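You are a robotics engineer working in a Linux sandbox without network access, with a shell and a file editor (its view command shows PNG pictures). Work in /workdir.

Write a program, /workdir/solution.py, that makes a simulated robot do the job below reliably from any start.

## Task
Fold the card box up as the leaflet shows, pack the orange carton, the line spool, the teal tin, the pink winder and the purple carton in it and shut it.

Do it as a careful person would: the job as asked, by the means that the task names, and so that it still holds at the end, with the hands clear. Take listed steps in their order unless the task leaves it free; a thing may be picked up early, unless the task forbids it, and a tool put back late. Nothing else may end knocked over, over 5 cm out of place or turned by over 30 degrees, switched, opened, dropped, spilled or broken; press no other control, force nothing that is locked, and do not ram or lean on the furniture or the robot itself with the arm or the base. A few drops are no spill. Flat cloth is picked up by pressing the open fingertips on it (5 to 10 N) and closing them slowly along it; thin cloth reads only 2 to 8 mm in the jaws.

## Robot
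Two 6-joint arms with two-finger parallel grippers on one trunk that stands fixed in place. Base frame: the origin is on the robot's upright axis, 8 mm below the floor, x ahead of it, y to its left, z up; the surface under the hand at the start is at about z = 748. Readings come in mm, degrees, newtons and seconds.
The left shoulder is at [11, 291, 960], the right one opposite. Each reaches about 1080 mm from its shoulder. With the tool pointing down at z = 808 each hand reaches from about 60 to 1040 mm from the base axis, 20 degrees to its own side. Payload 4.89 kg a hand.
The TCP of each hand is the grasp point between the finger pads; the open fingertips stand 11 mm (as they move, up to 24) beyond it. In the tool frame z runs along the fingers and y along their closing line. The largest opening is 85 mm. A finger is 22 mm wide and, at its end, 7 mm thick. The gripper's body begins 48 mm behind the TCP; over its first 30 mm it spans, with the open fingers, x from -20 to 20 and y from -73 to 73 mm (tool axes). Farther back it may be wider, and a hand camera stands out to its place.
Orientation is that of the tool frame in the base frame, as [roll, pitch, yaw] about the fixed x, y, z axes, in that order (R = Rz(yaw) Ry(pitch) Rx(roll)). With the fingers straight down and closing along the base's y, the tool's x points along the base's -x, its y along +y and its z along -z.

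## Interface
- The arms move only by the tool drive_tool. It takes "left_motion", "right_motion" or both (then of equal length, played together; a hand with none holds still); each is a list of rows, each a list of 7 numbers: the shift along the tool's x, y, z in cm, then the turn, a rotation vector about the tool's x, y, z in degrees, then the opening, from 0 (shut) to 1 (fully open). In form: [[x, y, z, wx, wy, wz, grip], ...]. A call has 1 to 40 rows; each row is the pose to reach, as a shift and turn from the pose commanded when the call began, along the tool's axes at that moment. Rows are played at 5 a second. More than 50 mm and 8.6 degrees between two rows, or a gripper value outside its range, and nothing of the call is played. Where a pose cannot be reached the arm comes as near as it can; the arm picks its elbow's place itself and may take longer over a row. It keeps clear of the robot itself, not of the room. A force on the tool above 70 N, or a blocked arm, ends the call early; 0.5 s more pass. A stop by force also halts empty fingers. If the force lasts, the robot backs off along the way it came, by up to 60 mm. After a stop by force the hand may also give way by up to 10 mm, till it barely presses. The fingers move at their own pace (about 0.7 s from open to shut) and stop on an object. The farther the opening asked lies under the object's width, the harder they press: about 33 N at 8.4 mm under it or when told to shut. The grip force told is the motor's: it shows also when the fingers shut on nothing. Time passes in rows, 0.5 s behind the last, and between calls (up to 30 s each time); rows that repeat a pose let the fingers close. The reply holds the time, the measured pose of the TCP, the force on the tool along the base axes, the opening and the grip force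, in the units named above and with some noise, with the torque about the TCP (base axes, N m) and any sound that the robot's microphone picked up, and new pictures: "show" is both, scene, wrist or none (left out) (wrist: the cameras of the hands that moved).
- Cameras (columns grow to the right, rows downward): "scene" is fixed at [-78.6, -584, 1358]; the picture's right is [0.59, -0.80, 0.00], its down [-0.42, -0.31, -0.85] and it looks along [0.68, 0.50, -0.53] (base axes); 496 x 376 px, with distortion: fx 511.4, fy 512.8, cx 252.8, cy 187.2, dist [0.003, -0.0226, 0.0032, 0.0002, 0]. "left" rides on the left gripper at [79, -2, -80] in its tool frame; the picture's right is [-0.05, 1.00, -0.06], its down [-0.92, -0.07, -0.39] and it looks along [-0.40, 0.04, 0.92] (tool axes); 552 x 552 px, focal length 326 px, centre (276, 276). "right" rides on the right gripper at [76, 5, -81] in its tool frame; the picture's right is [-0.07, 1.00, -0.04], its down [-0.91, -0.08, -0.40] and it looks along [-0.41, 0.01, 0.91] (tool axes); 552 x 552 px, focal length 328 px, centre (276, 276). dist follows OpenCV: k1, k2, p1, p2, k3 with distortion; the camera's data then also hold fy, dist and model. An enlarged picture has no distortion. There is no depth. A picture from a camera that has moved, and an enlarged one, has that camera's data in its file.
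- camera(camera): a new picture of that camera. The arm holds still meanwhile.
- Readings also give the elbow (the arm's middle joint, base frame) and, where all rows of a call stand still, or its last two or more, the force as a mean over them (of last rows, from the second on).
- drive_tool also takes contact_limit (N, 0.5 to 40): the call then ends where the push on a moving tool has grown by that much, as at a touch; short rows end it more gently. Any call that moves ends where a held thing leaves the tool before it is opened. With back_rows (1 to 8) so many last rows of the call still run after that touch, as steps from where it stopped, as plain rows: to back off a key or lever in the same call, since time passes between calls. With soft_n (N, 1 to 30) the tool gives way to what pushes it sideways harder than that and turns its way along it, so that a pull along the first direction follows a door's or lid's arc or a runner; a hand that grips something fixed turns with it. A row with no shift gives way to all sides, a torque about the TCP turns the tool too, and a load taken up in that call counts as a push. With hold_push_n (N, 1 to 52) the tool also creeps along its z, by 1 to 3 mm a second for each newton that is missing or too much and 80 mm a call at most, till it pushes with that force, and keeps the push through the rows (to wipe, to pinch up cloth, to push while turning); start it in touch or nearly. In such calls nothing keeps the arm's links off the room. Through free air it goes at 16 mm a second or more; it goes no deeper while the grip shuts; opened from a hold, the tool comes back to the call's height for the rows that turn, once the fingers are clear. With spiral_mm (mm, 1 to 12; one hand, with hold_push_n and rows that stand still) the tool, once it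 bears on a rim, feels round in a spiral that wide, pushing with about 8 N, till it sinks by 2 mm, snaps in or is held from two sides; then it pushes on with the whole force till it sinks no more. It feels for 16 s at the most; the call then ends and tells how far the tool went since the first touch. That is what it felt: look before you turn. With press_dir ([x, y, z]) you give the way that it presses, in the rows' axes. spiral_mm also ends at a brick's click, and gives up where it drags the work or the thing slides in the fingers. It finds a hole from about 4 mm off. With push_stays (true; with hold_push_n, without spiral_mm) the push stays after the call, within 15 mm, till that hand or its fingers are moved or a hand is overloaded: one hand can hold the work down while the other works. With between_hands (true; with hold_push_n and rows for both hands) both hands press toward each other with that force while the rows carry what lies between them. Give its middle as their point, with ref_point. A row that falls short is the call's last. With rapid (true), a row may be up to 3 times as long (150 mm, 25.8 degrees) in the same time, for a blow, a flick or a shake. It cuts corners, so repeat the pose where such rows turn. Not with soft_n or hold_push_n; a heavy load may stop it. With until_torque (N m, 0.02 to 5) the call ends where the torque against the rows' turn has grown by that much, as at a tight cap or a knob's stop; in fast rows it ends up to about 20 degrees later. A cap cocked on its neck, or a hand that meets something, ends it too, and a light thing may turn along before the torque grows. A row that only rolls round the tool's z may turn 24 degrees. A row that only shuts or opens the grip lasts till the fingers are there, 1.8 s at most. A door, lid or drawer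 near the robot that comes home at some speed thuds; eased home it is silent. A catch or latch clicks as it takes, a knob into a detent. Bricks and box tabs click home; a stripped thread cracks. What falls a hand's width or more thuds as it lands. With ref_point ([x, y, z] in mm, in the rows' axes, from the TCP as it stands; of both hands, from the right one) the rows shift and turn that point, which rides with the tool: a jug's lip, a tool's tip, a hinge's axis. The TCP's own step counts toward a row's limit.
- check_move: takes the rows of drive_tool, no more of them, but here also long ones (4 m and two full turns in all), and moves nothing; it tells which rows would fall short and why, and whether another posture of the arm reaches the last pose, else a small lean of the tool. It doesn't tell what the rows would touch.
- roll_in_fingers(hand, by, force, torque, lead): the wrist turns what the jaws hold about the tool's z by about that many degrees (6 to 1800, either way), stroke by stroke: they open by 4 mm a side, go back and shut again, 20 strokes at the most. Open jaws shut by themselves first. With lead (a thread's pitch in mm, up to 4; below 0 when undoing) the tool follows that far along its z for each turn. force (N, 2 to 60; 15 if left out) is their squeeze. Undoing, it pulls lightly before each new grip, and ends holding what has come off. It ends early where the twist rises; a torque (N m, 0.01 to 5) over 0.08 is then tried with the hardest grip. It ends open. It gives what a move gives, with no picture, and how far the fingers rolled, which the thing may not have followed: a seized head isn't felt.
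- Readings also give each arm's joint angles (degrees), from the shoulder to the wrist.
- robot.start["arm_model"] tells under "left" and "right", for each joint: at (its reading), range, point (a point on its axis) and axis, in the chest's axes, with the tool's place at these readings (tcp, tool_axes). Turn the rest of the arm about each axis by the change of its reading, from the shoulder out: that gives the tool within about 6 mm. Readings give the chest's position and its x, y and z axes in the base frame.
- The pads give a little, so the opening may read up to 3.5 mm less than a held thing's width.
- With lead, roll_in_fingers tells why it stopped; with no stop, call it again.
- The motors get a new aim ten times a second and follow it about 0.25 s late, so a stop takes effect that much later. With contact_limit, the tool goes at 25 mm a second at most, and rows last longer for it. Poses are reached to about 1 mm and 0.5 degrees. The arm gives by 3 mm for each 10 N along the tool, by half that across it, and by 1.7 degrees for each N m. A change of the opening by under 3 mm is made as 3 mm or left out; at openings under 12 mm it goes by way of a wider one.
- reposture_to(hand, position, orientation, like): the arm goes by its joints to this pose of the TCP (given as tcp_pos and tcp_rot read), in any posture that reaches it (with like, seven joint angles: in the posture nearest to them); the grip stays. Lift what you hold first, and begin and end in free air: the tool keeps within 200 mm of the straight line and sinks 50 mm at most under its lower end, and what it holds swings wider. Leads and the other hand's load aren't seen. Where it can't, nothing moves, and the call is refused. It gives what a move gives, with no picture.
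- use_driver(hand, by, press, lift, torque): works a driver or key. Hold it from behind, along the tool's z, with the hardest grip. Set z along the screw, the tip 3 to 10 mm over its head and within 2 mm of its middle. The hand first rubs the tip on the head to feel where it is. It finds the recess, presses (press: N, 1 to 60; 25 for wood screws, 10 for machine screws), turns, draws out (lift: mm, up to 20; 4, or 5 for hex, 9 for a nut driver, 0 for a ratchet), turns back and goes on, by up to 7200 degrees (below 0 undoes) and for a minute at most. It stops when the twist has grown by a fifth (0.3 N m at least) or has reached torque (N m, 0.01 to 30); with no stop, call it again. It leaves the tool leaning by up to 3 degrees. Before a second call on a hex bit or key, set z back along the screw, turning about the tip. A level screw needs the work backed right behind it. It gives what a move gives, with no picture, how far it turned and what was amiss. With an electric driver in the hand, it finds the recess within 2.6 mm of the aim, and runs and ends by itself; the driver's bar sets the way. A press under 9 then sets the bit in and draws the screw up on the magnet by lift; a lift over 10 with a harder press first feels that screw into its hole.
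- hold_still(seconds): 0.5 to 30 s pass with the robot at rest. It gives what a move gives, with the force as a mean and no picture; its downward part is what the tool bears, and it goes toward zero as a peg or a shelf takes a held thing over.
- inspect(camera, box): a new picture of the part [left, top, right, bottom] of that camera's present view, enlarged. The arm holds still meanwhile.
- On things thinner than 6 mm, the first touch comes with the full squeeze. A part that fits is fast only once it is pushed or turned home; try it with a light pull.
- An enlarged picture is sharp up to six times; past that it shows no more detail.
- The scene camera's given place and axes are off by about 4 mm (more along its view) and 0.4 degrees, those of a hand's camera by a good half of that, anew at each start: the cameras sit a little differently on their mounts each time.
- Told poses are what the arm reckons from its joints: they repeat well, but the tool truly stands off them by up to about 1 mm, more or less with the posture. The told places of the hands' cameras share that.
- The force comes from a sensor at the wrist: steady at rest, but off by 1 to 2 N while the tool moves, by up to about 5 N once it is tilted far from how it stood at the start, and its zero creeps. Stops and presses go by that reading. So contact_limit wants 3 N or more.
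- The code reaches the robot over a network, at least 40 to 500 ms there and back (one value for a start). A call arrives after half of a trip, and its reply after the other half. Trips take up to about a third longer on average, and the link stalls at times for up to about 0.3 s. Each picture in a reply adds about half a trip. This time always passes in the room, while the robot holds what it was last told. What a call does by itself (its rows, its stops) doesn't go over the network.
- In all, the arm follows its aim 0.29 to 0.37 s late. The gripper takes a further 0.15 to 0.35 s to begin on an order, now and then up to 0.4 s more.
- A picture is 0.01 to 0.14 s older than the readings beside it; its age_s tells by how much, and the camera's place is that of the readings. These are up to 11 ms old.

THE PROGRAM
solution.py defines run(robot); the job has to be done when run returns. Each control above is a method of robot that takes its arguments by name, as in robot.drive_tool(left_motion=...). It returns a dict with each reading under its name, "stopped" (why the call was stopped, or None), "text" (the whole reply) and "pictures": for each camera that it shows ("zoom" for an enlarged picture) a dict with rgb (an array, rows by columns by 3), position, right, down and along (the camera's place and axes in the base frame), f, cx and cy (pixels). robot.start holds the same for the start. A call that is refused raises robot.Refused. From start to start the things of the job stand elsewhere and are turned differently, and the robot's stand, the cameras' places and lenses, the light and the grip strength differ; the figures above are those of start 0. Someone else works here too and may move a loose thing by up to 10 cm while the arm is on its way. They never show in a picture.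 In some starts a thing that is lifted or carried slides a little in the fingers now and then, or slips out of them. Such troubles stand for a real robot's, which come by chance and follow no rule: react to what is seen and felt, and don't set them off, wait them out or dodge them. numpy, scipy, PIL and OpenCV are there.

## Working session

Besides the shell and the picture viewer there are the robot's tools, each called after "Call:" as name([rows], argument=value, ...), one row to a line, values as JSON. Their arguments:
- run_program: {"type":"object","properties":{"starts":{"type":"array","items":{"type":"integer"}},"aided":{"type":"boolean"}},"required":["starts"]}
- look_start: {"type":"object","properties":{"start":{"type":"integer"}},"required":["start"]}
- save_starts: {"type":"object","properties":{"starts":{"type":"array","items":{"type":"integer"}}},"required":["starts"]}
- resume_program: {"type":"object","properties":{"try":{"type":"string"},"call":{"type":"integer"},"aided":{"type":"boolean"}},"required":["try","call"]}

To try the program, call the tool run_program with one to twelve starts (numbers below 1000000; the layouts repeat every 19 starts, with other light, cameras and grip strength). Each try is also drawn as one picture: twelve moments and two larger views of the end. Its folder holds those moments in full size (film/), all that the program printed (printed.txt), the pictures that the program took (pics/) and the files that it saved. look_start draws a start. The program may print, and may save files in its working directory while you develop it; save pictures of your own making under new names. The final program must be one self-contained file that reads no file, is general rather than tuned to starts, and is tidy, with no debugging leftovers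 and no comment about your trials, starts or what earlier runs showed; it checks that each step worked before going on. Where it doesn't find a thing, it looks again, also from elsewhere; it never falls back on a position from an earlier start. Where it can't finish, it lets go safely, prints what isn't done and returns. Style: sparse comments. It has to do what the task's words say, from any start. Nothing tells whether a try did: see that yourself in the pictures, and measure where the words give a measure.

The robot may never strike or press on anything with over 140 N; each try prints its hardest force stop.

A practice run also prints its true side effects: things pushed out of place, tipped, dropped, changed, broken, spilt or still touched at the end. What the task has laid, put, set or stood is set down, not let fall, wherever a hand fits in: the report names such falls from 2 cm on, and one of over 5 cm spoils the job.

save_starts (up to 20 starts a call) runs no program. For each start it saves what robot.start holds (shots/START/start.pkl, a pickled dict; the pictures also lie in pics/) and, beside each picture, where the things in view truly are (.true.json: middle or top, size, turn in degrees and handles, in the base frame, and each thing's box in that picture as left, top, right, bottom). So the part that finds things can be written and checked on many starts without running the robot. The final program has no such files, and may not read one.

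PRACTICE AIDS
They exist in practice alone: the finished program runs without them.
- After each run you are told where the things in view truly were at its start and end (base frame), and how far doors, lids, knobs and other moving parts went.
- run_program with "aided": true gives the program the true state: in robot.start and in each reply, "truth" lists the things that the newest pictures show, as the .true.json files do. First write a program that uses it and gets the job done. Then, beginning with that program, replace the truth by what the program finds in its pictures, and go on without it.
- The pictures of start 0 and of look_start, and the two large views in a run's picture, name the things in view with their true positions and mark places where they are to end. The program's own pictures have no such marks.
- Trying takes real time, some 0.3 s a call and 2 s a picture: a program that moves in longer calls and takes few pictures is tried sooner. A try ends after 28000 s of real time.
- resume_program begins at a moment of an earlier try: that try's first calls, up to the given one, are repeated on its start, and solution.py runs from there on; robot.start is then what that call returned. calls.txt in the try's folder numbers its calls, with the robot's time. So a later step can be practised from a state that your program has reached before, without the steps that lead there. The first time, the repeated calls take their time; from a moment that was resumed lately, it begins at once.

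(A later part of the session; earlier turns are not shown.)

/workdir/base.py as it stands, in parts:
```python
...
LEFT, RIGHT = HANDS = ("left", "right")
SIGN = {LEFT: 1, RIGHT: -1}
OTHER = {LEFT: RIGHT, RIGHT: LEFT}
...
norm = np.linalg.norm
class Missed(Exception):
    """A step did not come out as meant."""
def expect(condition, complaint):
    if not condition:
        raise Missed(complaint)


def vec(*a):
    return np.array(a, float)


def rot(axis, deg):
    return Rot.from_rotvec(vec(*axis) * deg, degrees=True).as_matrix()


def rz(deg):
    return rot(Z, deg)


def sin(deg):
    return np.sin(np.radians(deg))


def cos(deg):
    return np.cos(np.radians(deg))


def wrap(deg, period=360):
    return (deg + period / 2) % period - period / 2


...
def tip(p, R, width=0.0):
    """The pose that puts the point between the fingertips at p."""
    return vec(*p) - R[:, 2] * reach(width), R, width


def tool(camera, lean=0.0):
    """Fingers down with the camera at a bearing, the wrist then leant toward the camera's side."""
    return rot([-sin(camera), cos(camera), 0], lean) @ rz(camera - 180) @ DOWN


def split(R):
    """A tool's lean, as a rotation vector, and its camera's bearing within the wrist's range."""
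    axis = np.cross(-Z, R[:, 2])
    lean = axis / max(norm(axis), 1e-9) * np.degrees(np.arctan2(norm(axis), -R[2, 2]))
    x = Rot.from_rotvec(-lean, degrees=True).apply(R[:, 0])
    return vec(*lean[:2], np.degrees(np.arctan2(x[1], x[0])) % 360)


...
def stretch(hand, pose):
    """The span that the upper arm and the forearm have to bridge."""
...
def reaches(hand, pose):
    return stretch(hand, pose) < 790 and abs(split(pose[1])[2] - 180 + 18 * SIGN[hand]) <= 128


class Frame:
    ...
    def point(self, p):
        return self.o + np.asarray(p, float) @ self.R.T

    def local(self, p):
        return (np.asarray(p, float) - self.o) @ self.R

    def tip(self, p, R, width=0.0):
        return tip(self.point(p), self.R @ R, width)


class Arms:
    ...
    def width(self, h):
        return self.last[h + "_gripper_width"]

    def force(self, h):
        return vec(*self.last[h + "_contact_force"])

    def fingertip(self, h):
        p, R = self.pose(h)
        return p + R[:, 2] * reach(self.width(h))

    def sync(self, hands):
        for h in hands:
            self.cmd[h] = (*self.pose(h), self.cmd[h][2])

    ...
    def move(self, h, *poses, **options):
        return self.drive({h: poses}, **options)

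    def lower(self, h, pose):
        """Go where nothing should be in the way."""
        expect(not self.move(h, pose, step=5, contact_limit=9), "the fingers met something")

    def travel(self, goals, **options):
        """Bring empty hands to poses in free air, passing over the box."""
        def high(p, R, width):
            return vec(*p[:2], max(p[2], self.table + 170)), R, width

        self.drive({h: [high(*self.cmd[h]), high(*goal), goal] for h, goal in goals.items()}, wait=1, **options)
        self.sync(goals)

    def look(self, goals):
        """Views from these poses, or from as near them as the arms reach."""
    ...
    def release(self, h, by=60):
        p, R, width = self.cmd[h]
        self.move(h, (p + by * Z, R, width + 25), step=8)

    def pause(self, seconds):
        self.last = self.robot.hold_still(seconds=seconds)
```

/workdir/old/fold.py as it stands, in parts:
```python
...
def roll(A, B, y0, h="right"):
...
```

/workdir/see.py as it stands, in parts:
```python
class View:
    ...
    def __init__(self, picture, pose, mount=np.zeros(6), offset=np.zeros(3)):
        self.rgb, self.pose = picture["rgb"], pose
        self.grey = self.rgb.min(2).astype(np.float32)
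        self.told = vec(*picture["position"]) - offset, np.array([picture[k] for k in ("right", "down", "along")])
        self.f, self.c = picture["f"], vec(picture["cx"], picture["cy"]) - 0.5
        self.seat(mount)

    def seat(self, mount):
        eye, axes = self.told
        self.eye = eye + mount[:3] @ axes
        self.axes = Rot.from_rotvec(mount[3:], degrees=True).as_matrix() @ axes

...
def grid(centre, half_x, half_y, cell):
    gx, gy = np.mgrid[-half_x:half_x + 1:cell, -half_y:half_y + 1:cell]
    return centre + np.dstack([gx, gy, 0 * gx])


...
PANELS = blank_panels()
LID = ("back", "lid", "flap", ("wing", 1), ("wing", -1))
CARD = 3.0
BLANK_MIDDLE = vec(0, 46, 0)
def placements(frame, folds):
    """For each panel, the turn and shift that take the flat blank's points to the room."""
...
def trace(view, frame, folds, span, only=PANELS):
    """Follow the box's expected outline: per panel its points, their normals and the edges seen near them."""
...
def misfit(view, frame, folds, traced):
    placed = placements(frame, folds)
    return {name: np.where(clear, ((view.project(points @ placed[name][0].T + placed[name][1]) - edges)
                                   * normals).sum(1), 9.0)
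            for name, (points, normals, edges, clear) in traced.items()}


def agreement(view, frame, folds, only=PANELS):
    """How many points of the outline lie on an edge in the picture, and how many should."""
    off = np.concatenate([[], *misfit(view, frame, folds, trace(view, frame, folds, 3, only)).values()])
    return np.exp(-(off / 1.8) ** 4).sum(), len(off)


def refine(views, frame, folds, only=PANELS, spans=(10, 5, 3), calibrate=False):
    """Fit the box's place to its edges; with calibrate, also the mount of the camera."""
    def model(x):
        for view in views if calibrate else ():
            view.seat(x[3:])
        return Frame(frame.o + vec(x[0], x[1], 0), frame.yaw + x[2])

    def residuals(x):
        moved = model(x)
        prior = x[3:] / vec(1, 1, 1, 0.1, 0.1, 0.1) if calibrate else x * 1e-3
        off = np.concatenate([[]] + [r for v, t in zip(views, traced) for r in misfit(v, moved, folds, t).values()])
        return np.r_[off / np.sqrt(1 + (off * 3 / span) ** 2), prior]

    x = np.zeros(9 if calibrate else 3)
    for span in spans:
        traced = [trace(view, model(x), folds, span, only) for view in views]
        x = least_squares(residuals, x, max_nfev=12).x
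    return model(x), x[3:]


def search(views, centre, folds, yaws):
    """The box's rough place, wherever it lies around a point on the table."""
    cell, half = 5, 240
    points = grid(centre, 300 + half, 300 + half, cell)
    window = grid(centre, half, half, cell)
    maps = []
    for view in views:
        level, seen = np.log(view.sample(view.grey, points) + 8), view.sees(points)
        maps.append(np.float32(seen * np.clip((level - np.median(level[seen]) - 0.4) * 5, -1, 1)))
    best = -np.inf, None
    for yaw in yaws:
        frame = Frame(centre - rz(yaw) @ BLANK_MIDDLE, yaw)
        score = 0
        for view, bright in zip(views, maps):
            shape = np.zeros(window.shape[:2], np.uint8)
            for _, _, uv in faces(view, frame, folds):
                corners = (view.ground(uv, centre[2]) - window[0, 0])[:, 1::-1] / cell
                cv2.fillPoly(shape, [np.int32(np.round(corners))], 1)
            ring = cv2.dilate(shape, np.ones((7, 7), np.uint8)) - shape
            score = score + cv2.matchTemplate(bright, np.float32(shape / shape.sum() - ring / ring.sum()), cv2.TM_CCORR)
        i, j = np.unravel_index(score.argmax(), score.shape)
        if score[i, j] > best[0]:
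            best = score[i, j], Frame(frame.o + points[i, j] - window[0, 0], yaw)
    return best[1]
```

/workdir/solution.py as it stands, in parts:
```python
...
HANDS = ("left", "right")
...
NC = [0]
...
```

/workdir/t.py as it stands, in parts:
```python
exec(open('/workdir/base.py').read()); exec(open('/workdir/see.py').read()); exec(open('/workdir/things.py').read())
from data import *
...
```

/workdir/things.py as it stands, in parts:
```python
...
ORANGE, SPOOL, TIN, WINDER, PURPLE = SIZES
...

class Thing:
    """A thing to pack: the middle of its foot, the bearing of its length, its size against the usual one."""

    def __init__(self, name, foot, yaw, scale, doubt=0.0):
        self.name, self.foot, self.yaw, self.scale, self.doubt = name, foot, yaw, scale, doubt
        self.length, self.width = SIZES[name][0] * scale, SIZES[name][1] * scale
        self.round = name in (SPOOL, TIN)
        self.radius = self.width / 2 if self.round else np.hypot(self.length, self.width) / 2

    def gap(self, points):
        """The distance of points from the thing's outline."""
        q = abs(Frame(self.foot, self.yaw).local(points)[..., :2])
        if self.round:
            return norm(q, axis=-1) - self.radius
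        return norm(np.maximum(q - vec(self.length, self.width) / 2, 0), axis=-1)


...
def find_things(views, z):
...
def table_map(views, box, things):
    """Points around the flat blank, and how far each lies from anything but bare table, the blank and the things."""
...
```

View /workdir/v/a.png

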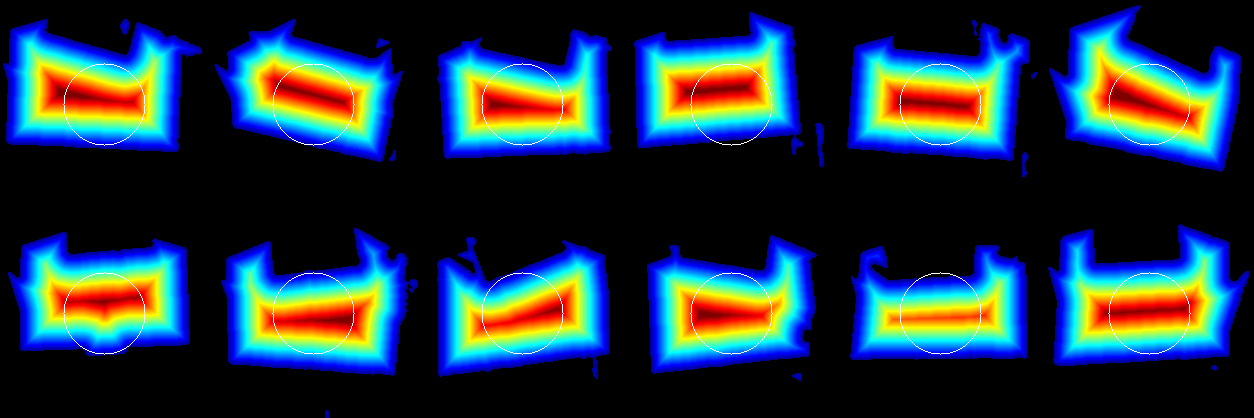

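```bash
cd /workdir && python3 - <<'EOF'
s=open('/workdir/see.py').read()
a=s.index("def refine("); b=s.index("def search(")
s=s[:a]+'''def refine(views, frame, folds, only=PANELS, free=(), calibrate=False):
    """Fit the box's place and its free folds to its edges; with calibrate, also the mount of the camera."""
    def model(x):
        for view in views if calibrate else ():
            view.seat(x[-6:])
        bent = {name: folds[name] + change for name, change in zip(free, x[3:])}
        return Frame(frame.o + vec(x[0], x[1], 0), frame.yaw + x[2]), {**folds, **bent}

    def residuals(x):
        moved = model(x)
        off = np.concatenate([[]] + [r for v, t in zip(views, traced) for r in misfit(v, *moved, t).values()])
        return np.r_[off / np.sqrt(1 + (off * 3 / span) ** 2), x / leeway]

    leeway = np.r_[[30] * (3 + len(free)), [1, 1, 1, 0.1, 0.1, 0.1] * calibrate]
    x = 0.0 * leeway
    for span in (12, 6, 3):
        traced = [trace(view, *model(x), span, only) for view in views]
        x = least_squares(residuals, x, max_nfev=12).x
    return model(x)


def likeness(views, frame, folds, only=PANELS):
    """The share of the expected outline that lies on edges in the pictures."""
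    off = np.concatenate([[]] + [r for view in views
                                 for r in misfit(view, frame, folds, trace(view, frame, folds, 3, only)).values()])
    return np.exp(-(off / 1.8) ** 4).sum() / max(len(off), 15)


'''+s[b:]
a=s.index("def agreement("); b=s.index("def refine(")
s=s[:a]+s[b:]
s=s.replace("        eye, axes = self.told\n","        eye, axes = self.told\n        self.mount = mount\n")
open('/workdir/see.py','w').write(s)
EOF
cat > job.py <<'EOF'


class Bench(Arms):
    """Keeps track of the box and the things on the table, and moves them about."""

    def __init__(self, robot):
        super().__init__(robot)
        self.box, self.folds, self.things, self.packed = None, {}, {}, []
        self.centre = vec(620, np.mean([self.pose(h)[0][1] for h in HANDS]), self.table)
        self.middle = BLANK_MIDDLE
        self.spots = self.room = None
        self.tries = 0

    def rest(self, *hands):
        goals = {h: tip(self.centre + vec(-40, 280 * SIGN[h], 170), tool(110 * SIGN[h])) for h in hands}
        goals = {h: goal for h, goal in goals.items() if norm(goal[0] - self.cmd[h][0]) > 20}
        if goals:
            self.travel(goals)

    def overview(self, ahead, aside, height, camera):
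        """Look with both hands, one on either side of the working place."""
        views = self.look({h: tip(self.centre + vec(ahead, aside * s, height), tool(camera * s), 85)
                           for h, s in SIGN.items()})
        self.note(views)
        return views

    def look_down(self, h, point, height):
        """Look with one hand from straight above a point."""
        self.rest(OTHER[h])
        axes = [tool(camera * SIGN[h], -15) for camera in np.roll((130, 170, 210, 250, 90), -self.tries)]
        poses = [(point + height * Z - R @ vec(78, 0, -80), R, 85) for R in axes]
        return self.look({h: min(poses, key=lambda pose: max(stretch(h, pose), 790))})[0]

    def note(self, views):
        seen = find_things(views, self.table)
        self.things.update({name: thing for name, thing in seen.items() if name not in self.packed})
        return seen

    def find_blank(self):
        """Find the blank, feel the table's height, and learn from the blank how the cameras sit."""
        self.centre[1] += (0, 120, -240, 120)[self.tries % 4]
        for _ in range(3):
            views = self.overview(0, 170, 390, 90)
            self.box, _ = refine(views, search(views, self.centre, {}, range(0, 360, 6)), {})
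            before, self.centre = self.centre, self.box.point(BLANK_MIDDLE)
            if norm(self.centre - before) < 120:
                break
        pairs = [views] + [self.overview(*how) for how in ((0, 310, 390, 90), (40, 120, 250, 40), (-60, 120, 250, 180))]
        expect(max(likeness([v], *refine([v], self.box, {})) for v in pairs[-1]) > 0.25, "the blank is not to be seen")
        heights = {h: self.feel_floor(h) + self.offset[h][2] for h in HANDS}
        self.table = self.centre[2] = self.box.o[2] = np.mean(list(heights.values()))
        for h, views in zip(HANDS, zip(*pairs)):
            self.offset[h][2] = heights[h] - self.table
            self.box, _ = refine(views, self.box, {}, calibrate=True)
            expect(likeness(views, self.box, {}) > 0.75, "the views of the blank disagree")
            self.mount[h] = views[0].mount
        self.sync(HANDS)
        views = sum(pairs, [])
        self.note(views)
        self.spots, self.room = table_map(views, self.box, self.things.values())
        far = np.maximum(*[norm((self.spots - vec(60, 420 * s, 0))[..., :2], axis=2) for s in (1, -1)])
        near = np.minimum(*[norm((self.spots - vec(60, 420 * s, 0))[..., :2], axis=2) for s in (1, -1)])
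        merit = (np.minimum(self.room, 215) - 0.1 * norm(self.spots - self.centre, axis=2)
                 - 0.3 * np.maximum(far - 820, 0) - 0.3 * np.maximum(540 - near, 0))
        self.centre = self.spots.reshape(-1, 3)[merit.argmax()].copy()

    def feel_floor(self, h):
        R = tool(120 * SIGN[h])
        self.rest(OTHER[h])
        self.travel({h: tip(self.box.point([0, 10, 40]), R)})
        expect(self.move(h, tip(self.box.point([0, 10, -35]), R), step=2, contact_limit=5), "no table was felt")
        return self.fingertip(h)[2] - CARD

    def fit_box(self, view, frame):
        """Take over the box's place from a view, if the view bears it out."""
        lid_down = not self.folds.get("back")
        flat = [name for name, (R, _) in placements(frame, self.folds).items() if R[2, 2] > 0.99]
        frame, folds = refine([view], frame, self.folds, *((flat, ()) if lid_down else (PANELS, ("back",))))
        found = likeness([view], frame, folds, LID if lid_down else PANELS) > (0.6 if lid_down else 0.4)
        if found:
            self.box, self.folds = frame, folds
        return found

    def locate(self, h):
        """Look at the box where it should be, and look for it if it is not there."""
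        frame = self.box
        for _ in range(2):
            view = self.look_down(h, frame.point([0, 25, 0]), 310)
            if self.fit_box(view, frame):
                self.note([view])
                return view
            frame = search(self.overview(0, 170, 390, 90), self.box.point(BLANK_MIDDLE), self.folds, range(0, 360, 6))
        raise Missed("the box is not to be seen")

    def pinch(self, h, point, R):
        """Take a wall of the box by its faces, coming along the fingers."""
        self.travel({h: self.box.tip(point - 45 * R[:, 2], R, 30)})
        self.lower(h, self.box.tip(point, R, 30))
        self.move(h, self.box.tip(point, R), wait=4)
        expect(0.8 < self.width(h) < 6, "the wall is not in the fingers")

    def let_go(self, h):
        p, R, _ = self.cmd[h]
        self.move(h, (p, R, 30), wait=3)
        self.move(h, (p - 45 * R[:, 2], R, 30), step=20)

    def turn_box(self, h, yaw):
        """Slide the box by a side wall to the working place, turned to this bearing; give a view of it there."""
        for _ in range(6):
            view = self.locate(h)
            if self.clear_space():
                continue
            start, turn = self.box.point(self.middle), wrap(yaw - self.box.yaw)
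            if abs(turn) < 10 and norm(start - self.centre) < 25:
                return view
            frames = [Frame(start + (self.centre - start) * t - rz(self.box.yaw + turn * t) @ self.middle,
                            self.box.yaw + turn * t) for t in np.linspace(0, 1, int(abs(turn) / 7) + 2)]
            ways = []
            for h, s, camera in product(HANDS, (1, -1), (90, -90)):
                grip = vec(91.5 * s, 15, 27), tool(camera)
                poses = [frame.tip(grip[0] + 1.5 * Z, grip[1]) for frame in frames]
                count = ([reaches(h, pose) for pose in poses] + [False]).index(False)
                if self.folds.get(("side", s)) and count > 1:
                    ways.append((count - max(stretch(h, p) for p in poses[:count]) / 1000, h, grip, poses[:count]))
            expect(ways, "no hand reaches the box's wall")
            _, h, grip, poses = max(ways, key=lambda way: way[0])
            self.rest(OTHER[h])
            self.pinch(h, *grip)
            self.move(h, *poses, step=15)
            self.box = frames[len(poses) - 1]
            self.let_go(h)
        raise Missed("the box does not come into place")

    def lane(self, points):
        """The nearest points on the way from the box's middle to the working place."""
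        start = self.box.point(self.middle)
        way = self.centre - start
        return start + np.clip((points - start) @ way / (way @ way + 1), 0, 1)[..., None] * way

    def clear_space(self):
        """Set aside the things that lie where the box has to turn; tell whether there were any."""
        sweep = 185 if self.folds.get("inner") else 228
        names = [name for name, thing in self.things.items()
                 if name not in self.packed and thing.gap(self.lane(thing.foot)) < sweep]
        for name in names:
            self.attempt(self.set_aside, name, sweep)
        return bool(names)

    def set_aside(self, name, sweep):
        h, thing, camera, opening = self.approach(name)
        others = [other for other in self.things.values() if other.name != name]
        spans = [norm((self.spots - vec(60, 420 * SIGN[h], 0))[..., :2], axis=2)]
        lacks = [sweep + thing.radius + 8 - norm(self.spots - self.lane(self.spots), axis=2),
                 max(thing.radius + 25, 65) - self.room, 380 - spans[0], spans[0] - 840,
                 *(thing.radius + 32 - other.gap(self.spots) for other in others)]
        cost = norm(self.spots - thing.foot, axis=2) + 30 * np.maximum(lacks, 0).sum(0)
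        spot = self.spots.reshape(-1, 3)[cost.argmin()]
        grip, R = self.grasp(h, thing, camera, opening), tool(camera)
        self.carry(h, tip(spot + CARRY * Z, R, grip))
        self.set_down(h, thing, spot, R)
        self.things[name] = Thing(name, spot, thing.yaw, thing.scale)

    def plan_grip(self, thing):
        """The hand, the camera's bearing and the opening that leave the fingers most room at a thing."""
        others = [other for other in self.things.values() if other.name != thing.name]
        finger = np.array([(x, s * (thing.across / 2 + y), 0) for x, y, s in product((-11, 0, 11), (0, 13), (1, -1))])
        first = thing.yaw + 90 * (thing.name == PURPLE)
        ways = []
        for h, camera, play in product(HANDS, range(0, 360, 15) if thing.round else (first, first + 180), (10, 7, 4)):
            pose = tip(thing.foot + GRIP_HEIGHT * Z, tool(camera))
            points = Frame(thing.foot, camera).point(finger + play * Y * np.sign(finger))
            room = min([4, self.wall_gap(points).min() - 2] + [other.gap(points).min() for other in others])
            ease = abs(wrap(camera - 150 * SIGN[h])) / 60 + SIGN[h] * (self.centre - thing.foot)[1] / 60
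            if reaches(h, pose):
                ways.append((3 * room + play / 2 - ease, h, camera, thing.across + 2 * play))
        expect(ways, f"no hand reaches the {thing.name}")
        return max(ways)[1:]

    def wall_gap(self, points):
        return abs((abs(self.box.local(points)[:, :2]) - (91.5, 57)).max(1))

    def approach(self, name):
        """Bring a hand over a thing and look at it from there; look around if it is gone."""
        stands = [(0, 170, 390, 90), (0, 330, 330, 90), (-90, 230, 300, 170), (40, 230, 300, 45), (0, 480, 330, 100)]
        for _ in range(9):
            if name not in self.things:
                expect(stands, f"the {name} is not to be seen")
                self.overview(*stands.pop(0))
                continue
            thing = self.things.pop(name)
            h, camera, _ = self.plan_grip(thing)
            self.rest(OTHER[h])
            camera += np.sign(180 - camera % 360) * (0, 0, 50, 25, 75, 100)[5 - len(stands)]
            self.note(self.look({h: tip(thing.foot + 75 * Z, tool(camera), 85)}))
            if name in self.things and norm(self.things[name].foot - thing.foot) < 40:
                hand, camera, opening = self.plan_grip(self.things[name])
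                if hand == h:
                    return h, self.things[name], camera, opening
        raise Missed(f"the {name} is not to be seen")

    def grasp(self, h, thing, camera, opening):
        R, grip = tool(camera), thing.across - 4
        self.move(h, tip(thing.foot + 60 * Z, R, opening), tip(thing.foot + 30 * Z, R, opening), step=20, wait=1)
        self.lower(h, tip(thing.foot + GRIP_HEIGHT * Z, R, opening))
        for grip in (grip, grip - 4):
            self.move(h, tip(thing.foot + GRIP_HEIGHT * Z, R, grip), wait=3)
            if self.holds(h):
                break
        self.carry(h, tip(thing.foot + CARRY * Z, R, grip))
        return grip

    def holds(self, h):
        return self.last[h + "_finger_force"] > 8

    def carry(self, h, *poses):
        self.move(h, *poses, step=25, wait=1)
        expect(self.holds(h), "nothing is in the fingers")
        self.sync([h])

    def set_down(self, h, thing, foot, R):
        grip = self.cmd[h][2]
        self.move(h, tip(foot + (GRIP_HEIGHT + 26) * Z, R, grip), step=12)
        self.move(h, tip(foot + (GRIP_HEIGHT - 3) * Z, R, grip), step=3, contact_limit=5)
        height = self.fingertip(h)[2] - foot[2]
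        self.move(h, tip(foot + height * Z, R, self.width(h) + 6), wait=3)
        self.move(h, tip(foot + 60 * Z, R, self.cmd[h][2]), step=12)

    def retreat(self):
        """Let go of whatever is held or pressed, and raise the hands."""
        for h, _ in product(sorted(HANDS, key=lambda h: self.force(h)[2]), range(3)):
            p, R = self.pose(h)
            if self.fingertip(h)[2] < self.table + 120:
                try:
                    self.sync([h])
                    self.move(h, (p, R, self.width(h) + 8), wait=3)
                    self.move(h, (vec(*p[:2], self.table + 170), R, self.cmd[h][2]), step=12)
                except Missed:
                    continue

    def attempt(self, step, *args):
        for self.tries in range(4):
            try:
                return step(*args)
            except (Missed, self.robot.Refused) as trouble:
                complaint = str(trouble)
                self.retreat()
        raise Missed(complaint)


class Crease:
    """A panel that lies on the table: a point on its crease, the bearing away from that, and its depth."""

    def __init__(self, box, point, bearing, depth):
        self.box, self.point, self.bearing, self.depth = box, vec(*point, 0), bearing, depth
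        self.out = vec(cos(bearing), sin(bearing), 0)

    def at(self, r, z, lean=0):
        """The pose with the shut fingertips' leading edge r outside the crease and z over the table."""
        R = tool(self.bearing, lean)
        return self.box.tip(self.point + r * self.out + z * Z + 11 * R[:, 0], R)

    def rub(self, angle, push, drag):
        """Press on the panel's cut edge and drag it upward, by aiming as far past it as the arm gives."""
        drag *= min(1, angle / 15)
        return self.at(self.depth * cos(angle) - 0.4 * (push * cos(angle) + drag * sin(angle)),
                       self.depth * sin(angle) + 0.33 * (drag * cos(angle) - push * sin(angle)))

    def face(self, angle, r, lean):
        """Bear on the panel's outer face."""
        return self.at(r * cos(angle) + 1.5 * sin(angle), 1.5 + r * sin(angle) - 1.5 * cos(angle), lean)

    def scoop(self, angle, r, lean, under):
        """Let the panel's edge rest on the side of the leaning fingers."""
        return self.at(r * cos(angle) - under * sin(lean), max(r * sin(angle) - under * cos(lean), 22 * sin(lean)), lean)


class Job(Bench):
    """The leaflet's steps. Card springs back by about half, so free folds are made far past square."""

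    def hold(self, h, spot, camera, lean=20, width=30):
        """Press the card on the table with parted fingertips."""
        R, z = tool(camera, lean), CARD + 11 * sin(lean)
        self.travel({h: self.box.tip([*spot, 50], R, width)})
        self.lower(h, self.box.tip([*spot, z + 7], R, width))
        self.move(h, self.box.tip([*spot, z - 19.5], R, width), step=5)
        expect(self.force(h)[2] > 20, "the card is not held down")

    def prise(self, h, panel, angle=60, push=17, drag=4):
        """Start a fold by lifting the panel's edge off the table."""
        d = panel.depth
        self.travel({h: panel.at(d + 8, 50)})
        self.move(h, panel.at(d + 8, 6), step=20)
        self.move(h, panel.at(d + 7, 0), panel.at(d + 3, 0), panel.rub(0, push, drag), step=3)
        if self.force(h) @ panel.box.R @ panel.out > 8:
            panel.point += panel.out * ((panel.box.local(self.fingertip(h)) - panel.point) @ panel.out - 11 - d)
        self.move(h, *[panel.rub(a, push, drag) for a in range(0, angle + 1, 5)], step=4)
        self.move(h, panel.at(d + 8, d * sin(angle) + 4), step=12)

    def overfold(self, h, panel, angle, seconds, lean):
        d = panel.depth
        self.prise(h, panel)
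        self.move(h, panel.at(d + 8, 20, 15), panel.at(d + 4, 7, 15),
                  *[panel.face(a, 0.73 * d, np.interp(a, (120, 165), (15, lean))) for a in np.linspace(15, angle, 19)],
                  step=8)
        self.pause(seconds)
        self.move(h, *[panel.face(a, 0.73 * d, lean) for a in np.linspace(angle, 0.42 * angle, 7)[1:]],
                  panel.at(28, 58), step=15)

    def hands_at(self, s):
        """The hand that folds a side; the other one holds the floor down."""
        h = LEFT if s * sin(self.box.yaw) > 0 else RIGHT
        sign = -SIGN[h]
        away = sign * np.clip(sign * wrap(self.box.yaw + 90 + 90 * s), 55, 150)
        self.rest(h)
        self.hold(OTHER[h], (-35 * s, 0), away - self.box.yaw)
        return h

    def square_up(self, h):
        return self.turn_box(h, 90 * np.sign(sin(self.box.yaw)))

    def raise_side(self):
        raised = [s for s in (1, -1) if self.folds.get(("side", s))]
        if raised:
            self.square_up(RIGHT)
        else:
            self.locate(RIGHT)
            if self.clear_space():
                self.locate(RIGHT)
        s = -raised[0] if raised else 1 if cos(self.box.yaw) < 0 else -1
        h = self.hands_at(s)
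        self.overfold(h, Crease(self.box, (91.5 * s, 0), 90 - 90 * s, 38), 167, 8, 15)
        self.release(OTHER[h])
        self.confirm(h, {("side", s): 93, ("back ear", s): -38, ("front ear", s): -38})

    def turn_ears(self, s):
        self.square_up(RIGHT)
        h = self.hands_at(s)
        R = tool(90 - 90 * s)
        for end in (1, -1):
            def bear(angle, z=6):
                along, normal = vec(-sin(angle), cos(angle), 0), vec(cos(angle), sin(angle), 0)
                half = max(abs(normal) @ (11, 6.5, 0), abs(normal) @ (7, 12.5, 0))
                return self.box.tip(vec(s, end, 1) * (vec(92.5, 56, z) + 31 * along + (half + 1.5) * normal), R)

            self.travel({h: self.box.tip([132 * s, 85 * end, 50], R)})
            self.move(h, self.box.tip([132 * s, 85 * end, 9], R), step=20)
            self.move(h, *[bear(a) for a in np.linspace(0, 155, 12)], step=12, wait=4)
            self.move(h, *[bear(a) for a in np.linspace(141, 70, 6)], bear(70, 55), step=25)
        side = Crease(self.box, (91.5 * s, 0), 90 - 90 * s, 38)
        self.move(h, side.at(25, 55), side.at(22, 26), step=40)
        self.move(h, side.at(0, 26), step=5)
        self.move(h, side.at(8, 26), side.at(16, 26), side.at(25, 60), step=20)
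        self.release(OTHER[h])
        self.confirm(h, {("side", s): 90, ("back ear", s): 85, ("front ear", s): 85})

    def roll_front(self):
        self.turn_box(RIGHT, -10)
        self.rest(RIGHT)
        self.hold(LEFT, (0, 20), 90, 30, 50)
        edge = Crease(self.box, (0, -98), -90, 42.5)
        self.prise(RIGHT, edge, 50, 16, 5)
        self.box = Frame(self.box.point([0, edge.point[1] + 99, 0]), self.box.yaw)
        wall = Crease(self.box, (0, -59), -90, 81.5)
        self.move(RIGHT, wall.at(91, 20, 10), wall.at(87, 4.5, 10), step=12)
        self.move(RIGHT, *[wall.scoop(7 + 28 * t, 79 - 3 * t, 10 + 25 * t, 6 + 6 * t) for t in np.linspace(0, 1, 8)],
                  *[wall.face(a, 70, 35) for a in range(40, 101, 10)],
                  *[wall.at(1 - 35 * sin(a) + 1.5 * cos(a), 40.5 + 35 * cos(a) + 1.5 * sin(a), 35 - a / 5)
                    for a in range(30, 81, 10)], step=7)
        self.move(RIGHT, wall.at(-10, 75, 25), wall.at(55, 80, 25), step=20)

        # The right hand bends the wall's top over and keeps it so, while the left one tucks the inner wall in.
        def top(a, b):
            return wall.at(38.2 * cos(a) + 11 * cos(a + b) + 1.5 * sin(a + b),
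                           1.5 + 38.2 * sin(a) + 11 * sin(a + b) - 1.5 * cos(a + b), 33)

        self.move(RIGHT, wall.at(55, 45, 33), *[top(a, 25) for a in range(40, 91, 10)], top(90, 40), top(90, 57), step=8)
        self.move(RIGHT, self.box.tip([0, -57.3, 29.5], tool(-90, 33)), step=3)
        expect(self.force(RIGHT)[2] > 12, "the front wall does not stand")
        self.release(LEFT, 45)
        inner = Crease(self.box, (0, -59), 90, 37)

        def tuck(a, r, deeper=0.0):
            return inner.at(6.3 + r * sin(a) + 1.5 * cos(a) - deeper * cos(20),
                            39 + max(a - 82, 0) / 10 - r * cos(a) + 1.5 * sin(a) + deeper * sin(20), 20)

        self.move(LEFT, inner.at(60, 80, 20), inner.at(24, 80, 20), step=20, wait=2)
        self.move(LEFT, *[tuck(a, 36.8, 6 + (a - 70) / 12) for a in range(130, 69, -10)], step=6)
        self.move(LEFT, *[tuck(a, 31) for a in range(60, 29, -10)], step=5)
        for y in (8, -2, -8, -14):
            self.move(LEFT, inner.at(y, 14.5, 20), step=2)
        self.move(LEFT, inner.at(-10, 7, 20), step=2)
        self.move(LEFT, inner.at(18, 12, 20), inner.at(40, 50, 20), step=5)
        self.rest(LEFT)
        crest = self.box.local(self.fingertip(RIGHT)) * Y + 2 * Y
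        self.move(RIGHT, self.box.tip(crest + 60 * Z, tool(-90, 33)), self.box.tip(crest + 55 * Z, tool(-90)), step=15)
        self.move(RIGHT, self.box.tip(crest + 31 * Z, tool(-90)), step=4, wait=5)
        expect(self.force(RIGHT)[2] > 12 and self.fingertip(RIGHT)[2] < self.table + 43, "the front wall is not rolled")
        self.confirm(RIGHT, {"front": 90, "top": 90, "inner": 90, ("front ear", 1): 90, ("front ear", -1): 90})
        self.middle = vec(0, 80, 0)
        self.centre[0] -= np.clip(0.3 * (self.centre[0] - 650), -40, 40)

    def raise_back(self):
        """Crease the back wall by tipping the tray up over the lid, which is held flat."""
        self.turn_box(RIGHT, 45)
        self.rest(RIGHT)
        self.hold(LEFT, (35, 152), 0)

        def grip(s, angle):
            lean = np.interp(angle, (0, 70, 97), (-30, 40, 52))
            return vec(0, 59, 1.5) + rot(X, -angle) @ vec(91.5 * s, -44, 11.5), tool(90, lean)

        self.pinch(RIGHT, *grip(-1, 0))
        self.move(RIGHT, *[self.box.tip(*grip(-1, a)) for a in np.linspace(5, 97, 19)], wait=2)
        self.move(RIGHT, *[self.box.tip(*grip(-1, a)) for a in np.linspace(90, 45, 8)])
        self.let_go(RIGHT)
        self.overfold(RIGHT, Crease(self.box, (-87, 158), 180, 30), 168, 3, 0)
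        self.hold(RIGHT, (-35, 152), 180)
        self.release(LEFT)
        self.overfold(LEFT, Crease(self.box, (87, 158), 0, 30), 168, 3, 0)
        self.overfold(LEFT, Crease(self.box, (40, 205.3), 90, 28.7), 130, 0.6, 15)
        self.pinch(LEFT, *grip(1, 36))
        self.release(RIGHT)
        self.rest(RIGHT)
        self.move(LEFT, *[self.box.tip(*grip(1, a)) for a in np.linspace(30, 0, 7)])
        self.let_go(LEFT)
        self.confirm(LEFT, {"back": 36, "flap": 66, ("wing", 1): 94, ("wing", -1): 94})

    def confirm(self, h, folds):
        self.folds.update(folds)
        self.locate(h)

    def steps(self):
        return [("find the blank", self.find_blank),
                ("raise the first side", self.raise_side),
                ("raise the second side", self.raise_side),
                ("turn two ears in", self.turn_ears, 1),
                ("turn the other ears in", self.turn_ears, -1),
                ("roll the front wall", self.roll_front),
                ("raise the back wall", self.raise_back),
                ("turn", self.turn_box, LEFT, -90)]


def run(robot):
    job = Job(robot)
    steps = job.steps()
    for done, (_, *step) in enumerate(steps):
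        try:
            job.attempt(*step)
        except Missed as trouble:
            print(f"Stopped: {trouble}. Not done: {', '.join(name for name, *_ in steps[done:])}.")
            return
    print("The box is folded, packed and shut.")
EOF
python3 - <<'EOF'
s=open('/workdir/things.py').read()
s=s.replace("        self.round = name in (SPOOL, TIN)\n","        self.round = name in (SPOOL, TIN)\n        self.across = self.length if name == PURPLE else self.width\n")
s=s.replace("\n\n\nclass Thing:","\nGRIP_HEIGHT = 7\nCARRY = 53\n\n\nclass Thing:")
open('/workdir/things.py','w').write(s)
s=open('/workdir/see.py').read()
s=s.replace('''        self.told = vec(*picture["position"]) - offset, np''','''        self.offset = offset
        self.told = vec(*picture["position"]), np''').replace("self.eye = eye + mount[:3] @ axes","self.eye = eye - self.offset + mount[:3] @ axes")
open('/workdir/see.py','w').write(s)
EOF
cat > dev.py <<'EOF'


# ---- development harness ----
import pickle, sys, base64, zlib, time, traceback
TR = {}; NC = [0]; VIEWS = []; JOB = [None]
def log(*a):
    with open("log.txt", "a") as f: print(*a, file=f)
def upd(r):
    seen = {}
    for t in r.get("truth", []):
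        TR[t["name"]] = t; seen[t["name"]] = t
    return seen
def short(n):
    return "".join(w[0] for w in n.split()[2:]).upper() if n != "card box lid" else "LID"
def L(a, d=0): return ",".join("%.*f" % (d, x) for x in a)
def angles(seen): return " ".join("%s=%d" % (short(n), t["now"]) for n, t in sorted(seen.items()) if "now" in t and abs(t["now"]) >= 1)
class Spy:
    def __init__(self, robot):
        self.r = robot; self.start = robot.start; self.Refused = robot.Refused
    def __getattr__(self, name):
        f = getattr(self.r, name)
        def call(**kw):
            fr = sys._getframe(1); names = []
            while fr and fr.f_code.co_name not in ("attempt", "run", "spied"):
                if fr.f_code.co_name not in ("drive", "move"): names.append(fr.f_code.co_name)
                fr = fr.f_back
            if names and names[0] in SHOW and name == "drive_tool": kw.setdefault("show", SHOW[names[0]])
            try: r = f(**kw)
            finally: NC[0] += 1
            j = JOB[0]; j.last = r; seen = upd(r)
            B = j.box or Frame([0, 0, 742], 0)
            s = "%d t%.0f %s" % (NC[0], r["time"], "<".join(names[:3]))
            for h in HANDS:
                if h + "_motion" in kw or norm(j.force(h)) > 6:
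                    s += " %s[%s] F[%s] w%.1f/%.0f" % (h[0].upper() if h + "_motion" in kw else h[0], L(B.local(j.fingertip(h)), 1), L(j.force(h) @ B.R), j.width(h), r[h + "_finger_force"])
            if seen and r.get("pictures"):
                s += " | " + angles(seen)
                if "card box" in seen:
                    b = seen["card box"]; s += " box[%s] %.1f tilt%d" % (L(B.local(b["centre"])), wrap(b["yaw"] - B.yaw), b["tilt"])
            log(s)
            ex = [l for l in r["text"].split("\n") if not l.startswith(("time", "left_", "right_", "chest", "left joints", "right joints", "taken")) and "of its own" not in l]
            if ex: log("   !", " / ".join(ex).replace("; the commanded pose now lies on the row's line, as far along as the tool got", "").replace("the force on the tool changed by as much as was asked", "touch"))
            return r
        return call
SHOW = {}
_fit = Bench.fit_box
def fit_box(self, view, frame, *a):
    pre = dict(self.folds)
    ok = _fit(self, view, frame, *a)
    b = TR.get("card box")
    VIEWS.append(dict(call=NC[0], last=self.last, mount=view.mount, offset=view.offset.copy(), guess=(frame.o.copy(), frame.yaw), box=(self.box.o.copy(), self.box.yaw), folds=pre, truth=dict(TR), ok=ok))
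    log("   fit", ok, "like %.2f/%.2f" % (likeness([view], self.box, self.folds, LID), likeness([view], self.box, self.folds)), "at", L(self.box.o), "%.0f" % self.box.yaw, "back %.0f" % self.folds.get("back", 0), "err " + L([*self.box.local(b["centre"])[:2], wrap(b["yaw"] - self.box.yaw)], 1) if b else "")
    return ok
Bench.fit_box = fit_box
_attempt = Bench.attempt
def attempt(self, step, *args):
    def spied(*a):
        try: return step(*a)
        except (Missed, self.robot.Refused) as e:
            log("   MISSED", NC[0], step.__name__, a, e); print("missed", NC[0], step.__name__, a, str(e)[:90]); MISSES[0] += 1
            if MISSES[0] > MAXMISS: raise SystemError("too many")
            raise
    return _attempt(self, spied, *args)
Bench.attempt = attempt
MISSES = [0]; MAXMISS = 3; STATE = None; STOP = 99
def run(robot):
    robot = Spy(robot); upd(robot.start)
    job = JOB[0] = Job(robot)
    first = 0
    if STATE:
        first, NC[0], d, tr = pickle.loads(zlib.decompress(base64.b64decode(STATE))); TR.update(tr)
        d["box"] = Frame(*d["box"]); d["things"] = {t[0]: Thing(*t) for t in d["things"]}
        d["spots"] = grid(d["spots"], 520, 520, 5); d["room"] = d["room"].astype(float)
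        job.__dict__.update(d)
    try:
        for k, (name, *step) in list(enumerate(job.steps()))[first:STOP]:
            log("== step", k, name, "call", NC[0])
            if k:
                d = {a: b for a, b in job.__dict__.items() if a not in ("robot", "last")}
                d.update(box=(job.box.o, job.box.yaw), things=[(t.name, t.foot, t.yaw, t.scale) for t in job.things.values()], spots=job.spots[104, 104], room=np.uint8(np.minimum(job.room, 255)))
                pickle.dump((k, NC[0], d, TR), open("state%d.pkl" % k, "wb"))
            job.attempt(*step)
            if not k: log("   centre", L(job.centre), "blank", L(job.box.point(BLANK_MIDDLE)), "offset", job.offset[LEFT][2], list(job.things))
        print("finished")
    except Exception as e:
        print("ENDED in step", k, repr(e)[:100]); log("ENDED", traceback.format_exc())
    print("t=%.0f" % job.last["time"], angles(TR))
    pickle.dump(VIEWS, open("views.pkl", "wb"))
EOF
cat > mk <<'EOF'
#!/usr/bin/env python3
"""mk [final] [RUN:STEP] [python statements...]"""
import sys,os,pickle,base64,zlib,py_compile
os.chdir('/workdir')
src="".join(open(f).read() for f in ('base.py','see.py','things.py','job.py'))
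if sys.argv[1:]!=['final']:
    src+=open('dev.py').read()
    for a in sys.argv[1:]:
        if a[0].isdigit():
            r,k=a.split(':'); raw=open(f'runs/{r}/state{k}.pkl','rb').read()
            src+="STATE=%r\n"%base64.b64encode(zlib.compress(raw)); print('resume',r,'call',pickle.loads(raw)[1])
        else: src+=a+"\n"
open('solution.py','w').write(src); py_compile.compile('solution.py',doraise=True)
EOF
./mk 'SHOW={"roll_front":"wrist"}'; python3 -c "import solution"; python3 -m pyflakes solution.py 2>/dev/null | head
```

```text
(no output)
```

Call:
run_program(starts=[5,3,7], aided=true)

```text
start 5: the program ran to its end; ended at 89 s after 26 calls; force stops 0; side effects: none; picture: runs/035_start5/film.png
truly, at the start (base frame, mm): card box middle [687.0, -49.0, 732.0], turned -75.0 degrees; orange carton middle [507.0, -216.0, 741.0], turned -52.0 degrees; card box inside top [689.0, -49.0, 733.0], turned -75.0 degrees; line spool middle [610.0, -377.0, 740.0], turned 57.0 degrees; teal tin middle [593.0, -284.0, 740.0], turned 132.0 degrees; pink winder middle [693.0, 177.0, 739.0], turned -156.0 degrees; purple carton middle [900.0, 110.0, 740.0], turned -117.0 degrees; card box left front ear middle [582.0, 37.0, 732.0], turned to 0.0 degrees (shut 90.0, open 0.0); card box left side middle [658.0, 58.0, 732.0], turned to 0.0 degrees (shut 90.0, open 0.0); card box left back ear middle [733.0, 78.0, 732.0], turned to 0.0 degrees (shut 90.0, open 0.0); card box wall top middle [590.0, -75.0, 732.0], turned to -0.0 degrees (shut 90.0, open 0.0); card box front wall middle [612.0, -70.0, 732.0], turned to -0.0 degrees (shut 90.0, open 0.0); card box inner wall middle [569.0, -81.0, 732.0], turned to 0.0 degrees (shut 90.0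, open 0.0); card box right front ear middle [640.0, -176.0, 732.0], turned to 0.0 degrees (shut 90.0, open 0.0); card box back wall middle [763.0, -28.0, 732.0], turned to -0.0 degrees (shut 90.0, open 0.0); card box left lid wing middle [809.0, 89.0, 732.0], turned to 0.0 degrees (shut 90.0, open 0.0)
truly, at the end (base frame, mm): card box middle [687.0, -49.0, 732.0], turned -75.0 degrees; orange carton middle [507.0, -216.0, 741.0], turned -52.0 degrees; card box inside top [689.0, -49.0, 733.0], turned -75.0 degrees; line spool middle [610.0, -377.0, 740.0], turned 57.0 degrees; teal tin middle [593.0, -284.0, 740.0], turned 132.0 degrees; pink winder middle [693.0, 177.0, 739.0], turned -156.0 degrees; purple carton middle [973.0, 84.0, 740.0], turned -112.0 degrees; card box left back ear middle [733.0, 78.0, 732.0], turned to 0.0 degrees (shut 90.0, open 0.0); card box right side middle [717.0, -156.0, 732.0], turned to 0.0 degrees (shut 90.0, open 0.0); card box left lid wing middle [809.0, 89.0, 732.0], turned to -0.0 degrees (shut 90.0, open 0.0); card box right back ear middle [791.0, -135.0, 732.0], turned to 0.0 degrees (shut 90.0, open 0.0); card box right front ear middle [640.0, -176.0, 732.0], turned to -0.0 degrees (shut 90.0, open 0.0); card box left side middle [658.0, 58.0, 732.0], turned to 0.0 degrees (shut 90.0, open 0.0); card box back wall middle [763.0, -28.0, 732.0], turned to 0.0 degrees (shut 90.0, open 0.0); card box right lid wing middle [862.0, -106.0, 732.0], turned to -0.0 degrees (shut 90.0, open 0.0); card box lid middle [833.0, -9.0, 732.0], turned to -0.0 degrees (shut 90.0, open 0.0)
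truly, parts that move: card box left front ear turns from 90 (shut) to 0 (open) degrees: 0 at the start, 0 to 0 on the way, -0 at the end; card box left side turns from 90 (shut) to 0 (open) degrees: 0 at the start, 0 to 0 on the way, 0 at the end; card box left back ear turns from 90 (shut) to 0 (open) degrees: 0 at the start, 0 to 0 on the way, 0 at the end; card box wall top turns from 90 (shut) to 0 (open) degrees: -0 at the start, -0 to -0 on the way, 0 at the end; card box front wall turns from 90 (shut) to 0 (open) degrees: -0 at the start, -0 to -0 on the way, -0 at the end; card box inner wall turns from 90 (shut) to 0 (open) degrees: 0 at the start, 0 to 0 on the way, 0 at the end; card box right front ear turns from 90 (shut) to 0 (open) degrees: 0 at the start, 0 to 0 on the way, -0 at the end; card box back wall turns from 90 (shut) to 0 (open) degrees: -0 at the start, -0 to -0 on the way, 0 at the end
missed 19 set_aside ('purple carton', 228) nothing is in the fingers
missed 22 set_aside ('purple carton', 228) no hand reaches the purple carton
missed 25 set_aside ('purple carton', 228) no hand reaches the purple carton
missed 26 set_aside ('purple carton', 228) no hand reaches the purple carton
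ENDED in step 1 SystemError('too many')
t=89

start 3: the program ran to its end; ended at 785 s after 288 calls; force stops 0; side effects: none; picture: runs/035_start3/film.png
truly, at the start (base frame, mm): card box middle [577.0, -115.0, 742.0], turned -3.0 degrees; orange carton middle [764.0, 285.0, 752.0], turned 30.0 degrees; card box inside top [577.0, -113.0, 744.0], turned -3.0 degrees; line spool middle [430.0, 151.0, 750.0], turned 115.0 degrees; teal tin middle [782.0, -93.0, 751.0], turned 168.0 degrees; pink winder middle [626.0, -313.0, 750.0], turned -75.0 degrees; purple carton middle [769.0, -201.0, 751.0], turned -73.0 degrees; card box inner wall middle [571.0, -237.0, 742.0], turned to 0.0 degrees (shut 90.0, open 0.0); card box wall top middle [572.0, -215.0, 742.0], turned to -0.0 degrees (shut 90.0, open 0.0); card box front wall middle [573.0, -193.0, 742.0], turned to -0.0 degrees (shut 90.0, open 0.0); card box left front ear middle [463.0, -189.0, 742.0], turned to 0.0 degrees (shut 90.0, open 0.0); card box right front ear middle [684.0, -199.0, 742.0], turned to 0.0 degrees (shut 90.0, open 0.0); card box lid flap middle [587.0, 105.0, 742.0], turned to 0.0 degrees (shut 90.0, open 0.0); card box left lid wing middle [483.0, 43.0, 742.0], turned to 0.0 degrees (shut 90.0, open 0.0); card box lid middle [584.0, 36.0, 742.0], turned to -0.0 degrees (shut 90.0, open 0.0); card box left side middle [466.0, -110.0, 742.0], turned to 0.0 degrees (shut 90.0, open 0.0)
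truly, at the end (base frame, mm): card box middle [684.0, -127.0, 742.0], turned 45.0 degrees; orange carton middle [764.0, 285.0, 752.0], turned 30.0 degrees; card box inside top [683.0, -126.0, 744.0], turned 45.0 degrees; line spool middle [430.0, 151.0, 750.0], turned 115.0 degrees; teal tin middle [770.0, -293.0, 751.0], turned 168.0 degrees; pink winder middle [626.0, -313.0, 750.0], turned -75.0 degrees; purple carton middle [834.0, -259.0, 751.0], turned -73.0 degrees; card box right lid wing middle [654.0, 23.0, 810.0], turned to 93.8 degrees (shut 90.0, open 0.0); card box right side middle [748.0, -62.0, 762.0], turned to 89.8 degrees (shut 90.0, open 0.0); card box right back ear middle [692.0, -37.0, 761.0], turned to 84.5 degrees (shut 90.0, open 0.0); card box right front ear middle [772.0, -118.0, 761.0], turned to 89.5 degrees (shut 90.0, open 0.0); card box wall top middle [724.0, -166.0, 781.0], turned to 83.7 degrees (shut 90.0, open 0.0); card box lid middle [589.0, -34.0, 797.0], turned to 0.0 degrees (shut 90.0, open 0.0); card box back wall middle [631.0, -75.0, 754.0], turned to 36.5 degrees (shut 90.0, open 0.0); card box inner wall middle [721.0, -164.0, 763.0], turned to 95.1 degrees (shut 90.0, open 0.0); card box front wall middle [726.0, -169.0, 762.0], turned to 89.3 degrees (shut 90.0, open 0.0)
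truly, parts that move: card box inner wall turns from 90 (shut) to 0 (open) degrees: 0 at the start, -2.4 to 114.8 on the way, 95.1 at the end; card box wall top turns from 90 (shut) to 0 (open) degrees: -0 at the start, -3.1 to 83.8 on the way, 83.7 at the end; card box front wall turns from 90 (shut) to 0 (open) degrees: -0 at the start, -0 to 107.3 on the way, 89.3 at the end; card box left front ear turns from 90 (shut) to 0 (open) degrees: 0 at the start, -68.2 to 151.4 on the way, 89.5 at the end; card box right front ear turns from 90 (shut) to 0 (open) degrees: 0 at the start, -70.9 to 151.5 on the way, 89.5 at the end; card box lid flap turns from 90 (shut) to 0 (open) degrees: 0 at the start, 0 to 0.9 on the way, 0.9 at the end; card box left lid wing turns from 90 (shut) to 0 (open) degrees: 0 at the start, 0 to 163.6 on the way, 93.7 at the end; card box lid turns from 90 (shut) to 0 (open) degrees: -0 at the start, -0.1 to 2.6 on the way, 0 at the end
missed 184 roll_front () the front wall is not rolled
missed 278 raise_back () a pose is out of reach
missed 285 raise_back () a pose is out of reach
missed 288 raise_back () a pose is out of reach
ENDED in step 6 SystemError('too many')
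t=785 BW=36 FW=89 IW=95 LBE=85 LFE=89 LLW=93 LS=90 RBE=84 RFE=89 RLW=93 RS=89 WT=83

start 7: the program ran to its end; ended at 907 s after 289 calls; force stops 0; side effects: none; picture: runs/035_start7/film.png
truly, at the start (base frame, mm): card box middle [790.0, 29.0, 738.0], turned -63.0 degrees; orange carton middle [685.0, -252.0, 746.0], turned -99.0 degrees; card box inside top [792.0, 30.0, 739.0], turned -63.0 degrees; line spool middle [748.0, -161.0, 745.0], turned -39.0 degrees; teal tin middle [717.0, 291.0, 746.0], turned -31.0 degrees; pink winder middle [854.0, 273.0, 746.0], turned -115.0 degrees; purple carton middle [850.0, -132.0, 747.0], turned 174.0 degrees; card box right front ear middle [770.0, -105.0, 738.0], turned to 0.0 degrees (shut 90.0, open 0.0); card box inner wall middle [681.0, -26.0, 738.0], turned to 0.0 degrees (shut 90.0, open 0.0); card box wall top middle [701.0, -17.0, 738.0], turned to -0.0 degrees (shut 90.0, open 0.0); card box front wall middle [720.0, -6.0, 738.0], turned to -0.0 degrees (shut 90.0, open 0.0); card box left side middle [740.0, 128.0, 738.0], turned to 0.0 degrees (shut 90.0, open 0.0); card box right side middle [840.0, -70.0, 738.0], turned to 0.0 degrees (shut 90.0, open 0.0); card box left front ear middle [670.0, 92.0, 738.0], turned to 0.0 degrees (shut 90.0, open 0.0); card box left back ear middle [810.0, 162.0, 738.0], turned to 0.0 degrees (shut 90.0, open 0.0); card box left lid wing middle [882.0, 188.0, 738.0], turned to 0.0 degrees (shut 90.0, open 0.0)
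truly, at the end (base frame, mm): card box middle [789.0, -55.0, 738.0], turned 45.0 degrees; orange carton middle [647.0, -260.0, 746.0], turned -99.0 degrees; card box inside top [788.0, -54.0, 739.0], turned 45.0 degrees; line spool middle [757.0, -260.0, 745.0], turned -39.0 degrees; purple carton middle [854.0, -247.0, 747.0], turned 174.0 degrees; card box right side middle [853.0, 10.0, 757.0], turned to 89.6 degrees (shut 90.0, open 0.0); card box right back ear middle [797.0, 35.0, 757.0], turned to 84.2 degrees (shut 90.0, open 0.0); card box lid middle [694.0, 38.0, 793.0], turned to 0.0 degrees (shut 90.0, open 0.0); card box inner wall middle [834.0, -100.0, 783.0], turned to 67.6 degrees (shut 90.0, open 0.0); card box back wall middle [736.0, -3.0, 749.0], turned to 36.7 degrees (shut 90.0, open 0.0); card box wall top middle [847.0, -113.0, 772.0], turned to 35.2 degrees (shut 90.0, open 0.0); card box lid flap middle [655.0, 77.0, 834.0], turned to 0.1 degrees (shut 90.0, open 0.0); card box front wall middle [839.0, -105.0, 754.0], turned to 54.6 degrees (shut 90.0, open 0.0); card box left back ear middle [698.0, -64.0, 757.0], turned to 83.9 degrees (shut 90.0, open 0.0); card box left front ear middle [781.0, -144.0, 757.0], turned to 86.6 degrees (shut 90.0, open 0.0); card box left side middle [724.0, -121.0, 757.0], turned to 89.3 degrees (shut 90.0, open 0.0)
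truly, parts that move: card box right front ear turns from 90 (shut) to 0 (open) degrees: 0 at the start, -69 to 150.7 on the way, 86.7 at the end; card box inner wall turns from 90 (shut) to 0 (open) degrees: 0 at the start, 0 to 116.9 on the way, 67.6 at the end; card box wall top turns from 90 (shut) to 0 (open) degrees: -0 at the start, -5 to 63.3 on the way, 35.2 at the end; card box front wall turns from 90 (shut) to 0 (open) degrees: -0 at the start, -0 to 105.5 on the way, 54.6 at the end; card box left side turns from 90 (shut) to 0 (open) degrees: 0 at the start, 0 to 157.4 on the way, 89.3 at the end; card box right side turns from 90 (shut) to 0 (open) degrees: 0 at the start, 0 to 157.4 on the way, 89.6 at the end; card box left front ear turns from 90 (shut) to 0 (open) degrees: 0 at the start, -68.9 to 153.8 on the way, 86.6 at the end; card box left back ear turns from 90 (shut) to 0 (open) degrees: 0 at the start, -68.8 to 153.4 on the way, 83.9 at the end
missed 171 roll_front () the front wall is not rolled
missed 279 raise_back () a pose is out of reach
missed 286 raise_back () a pose is out of reach
missed 289 raise_back () a pose is out of reach
ENDED in step 6 SystemError('too many')
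t=906 BW=36 FW=54 IW=67 LBE=84 LFE=87 LLW=93 LS=89 RBE=84 RFE=86 RLW=93 RS=89 WT=35
```

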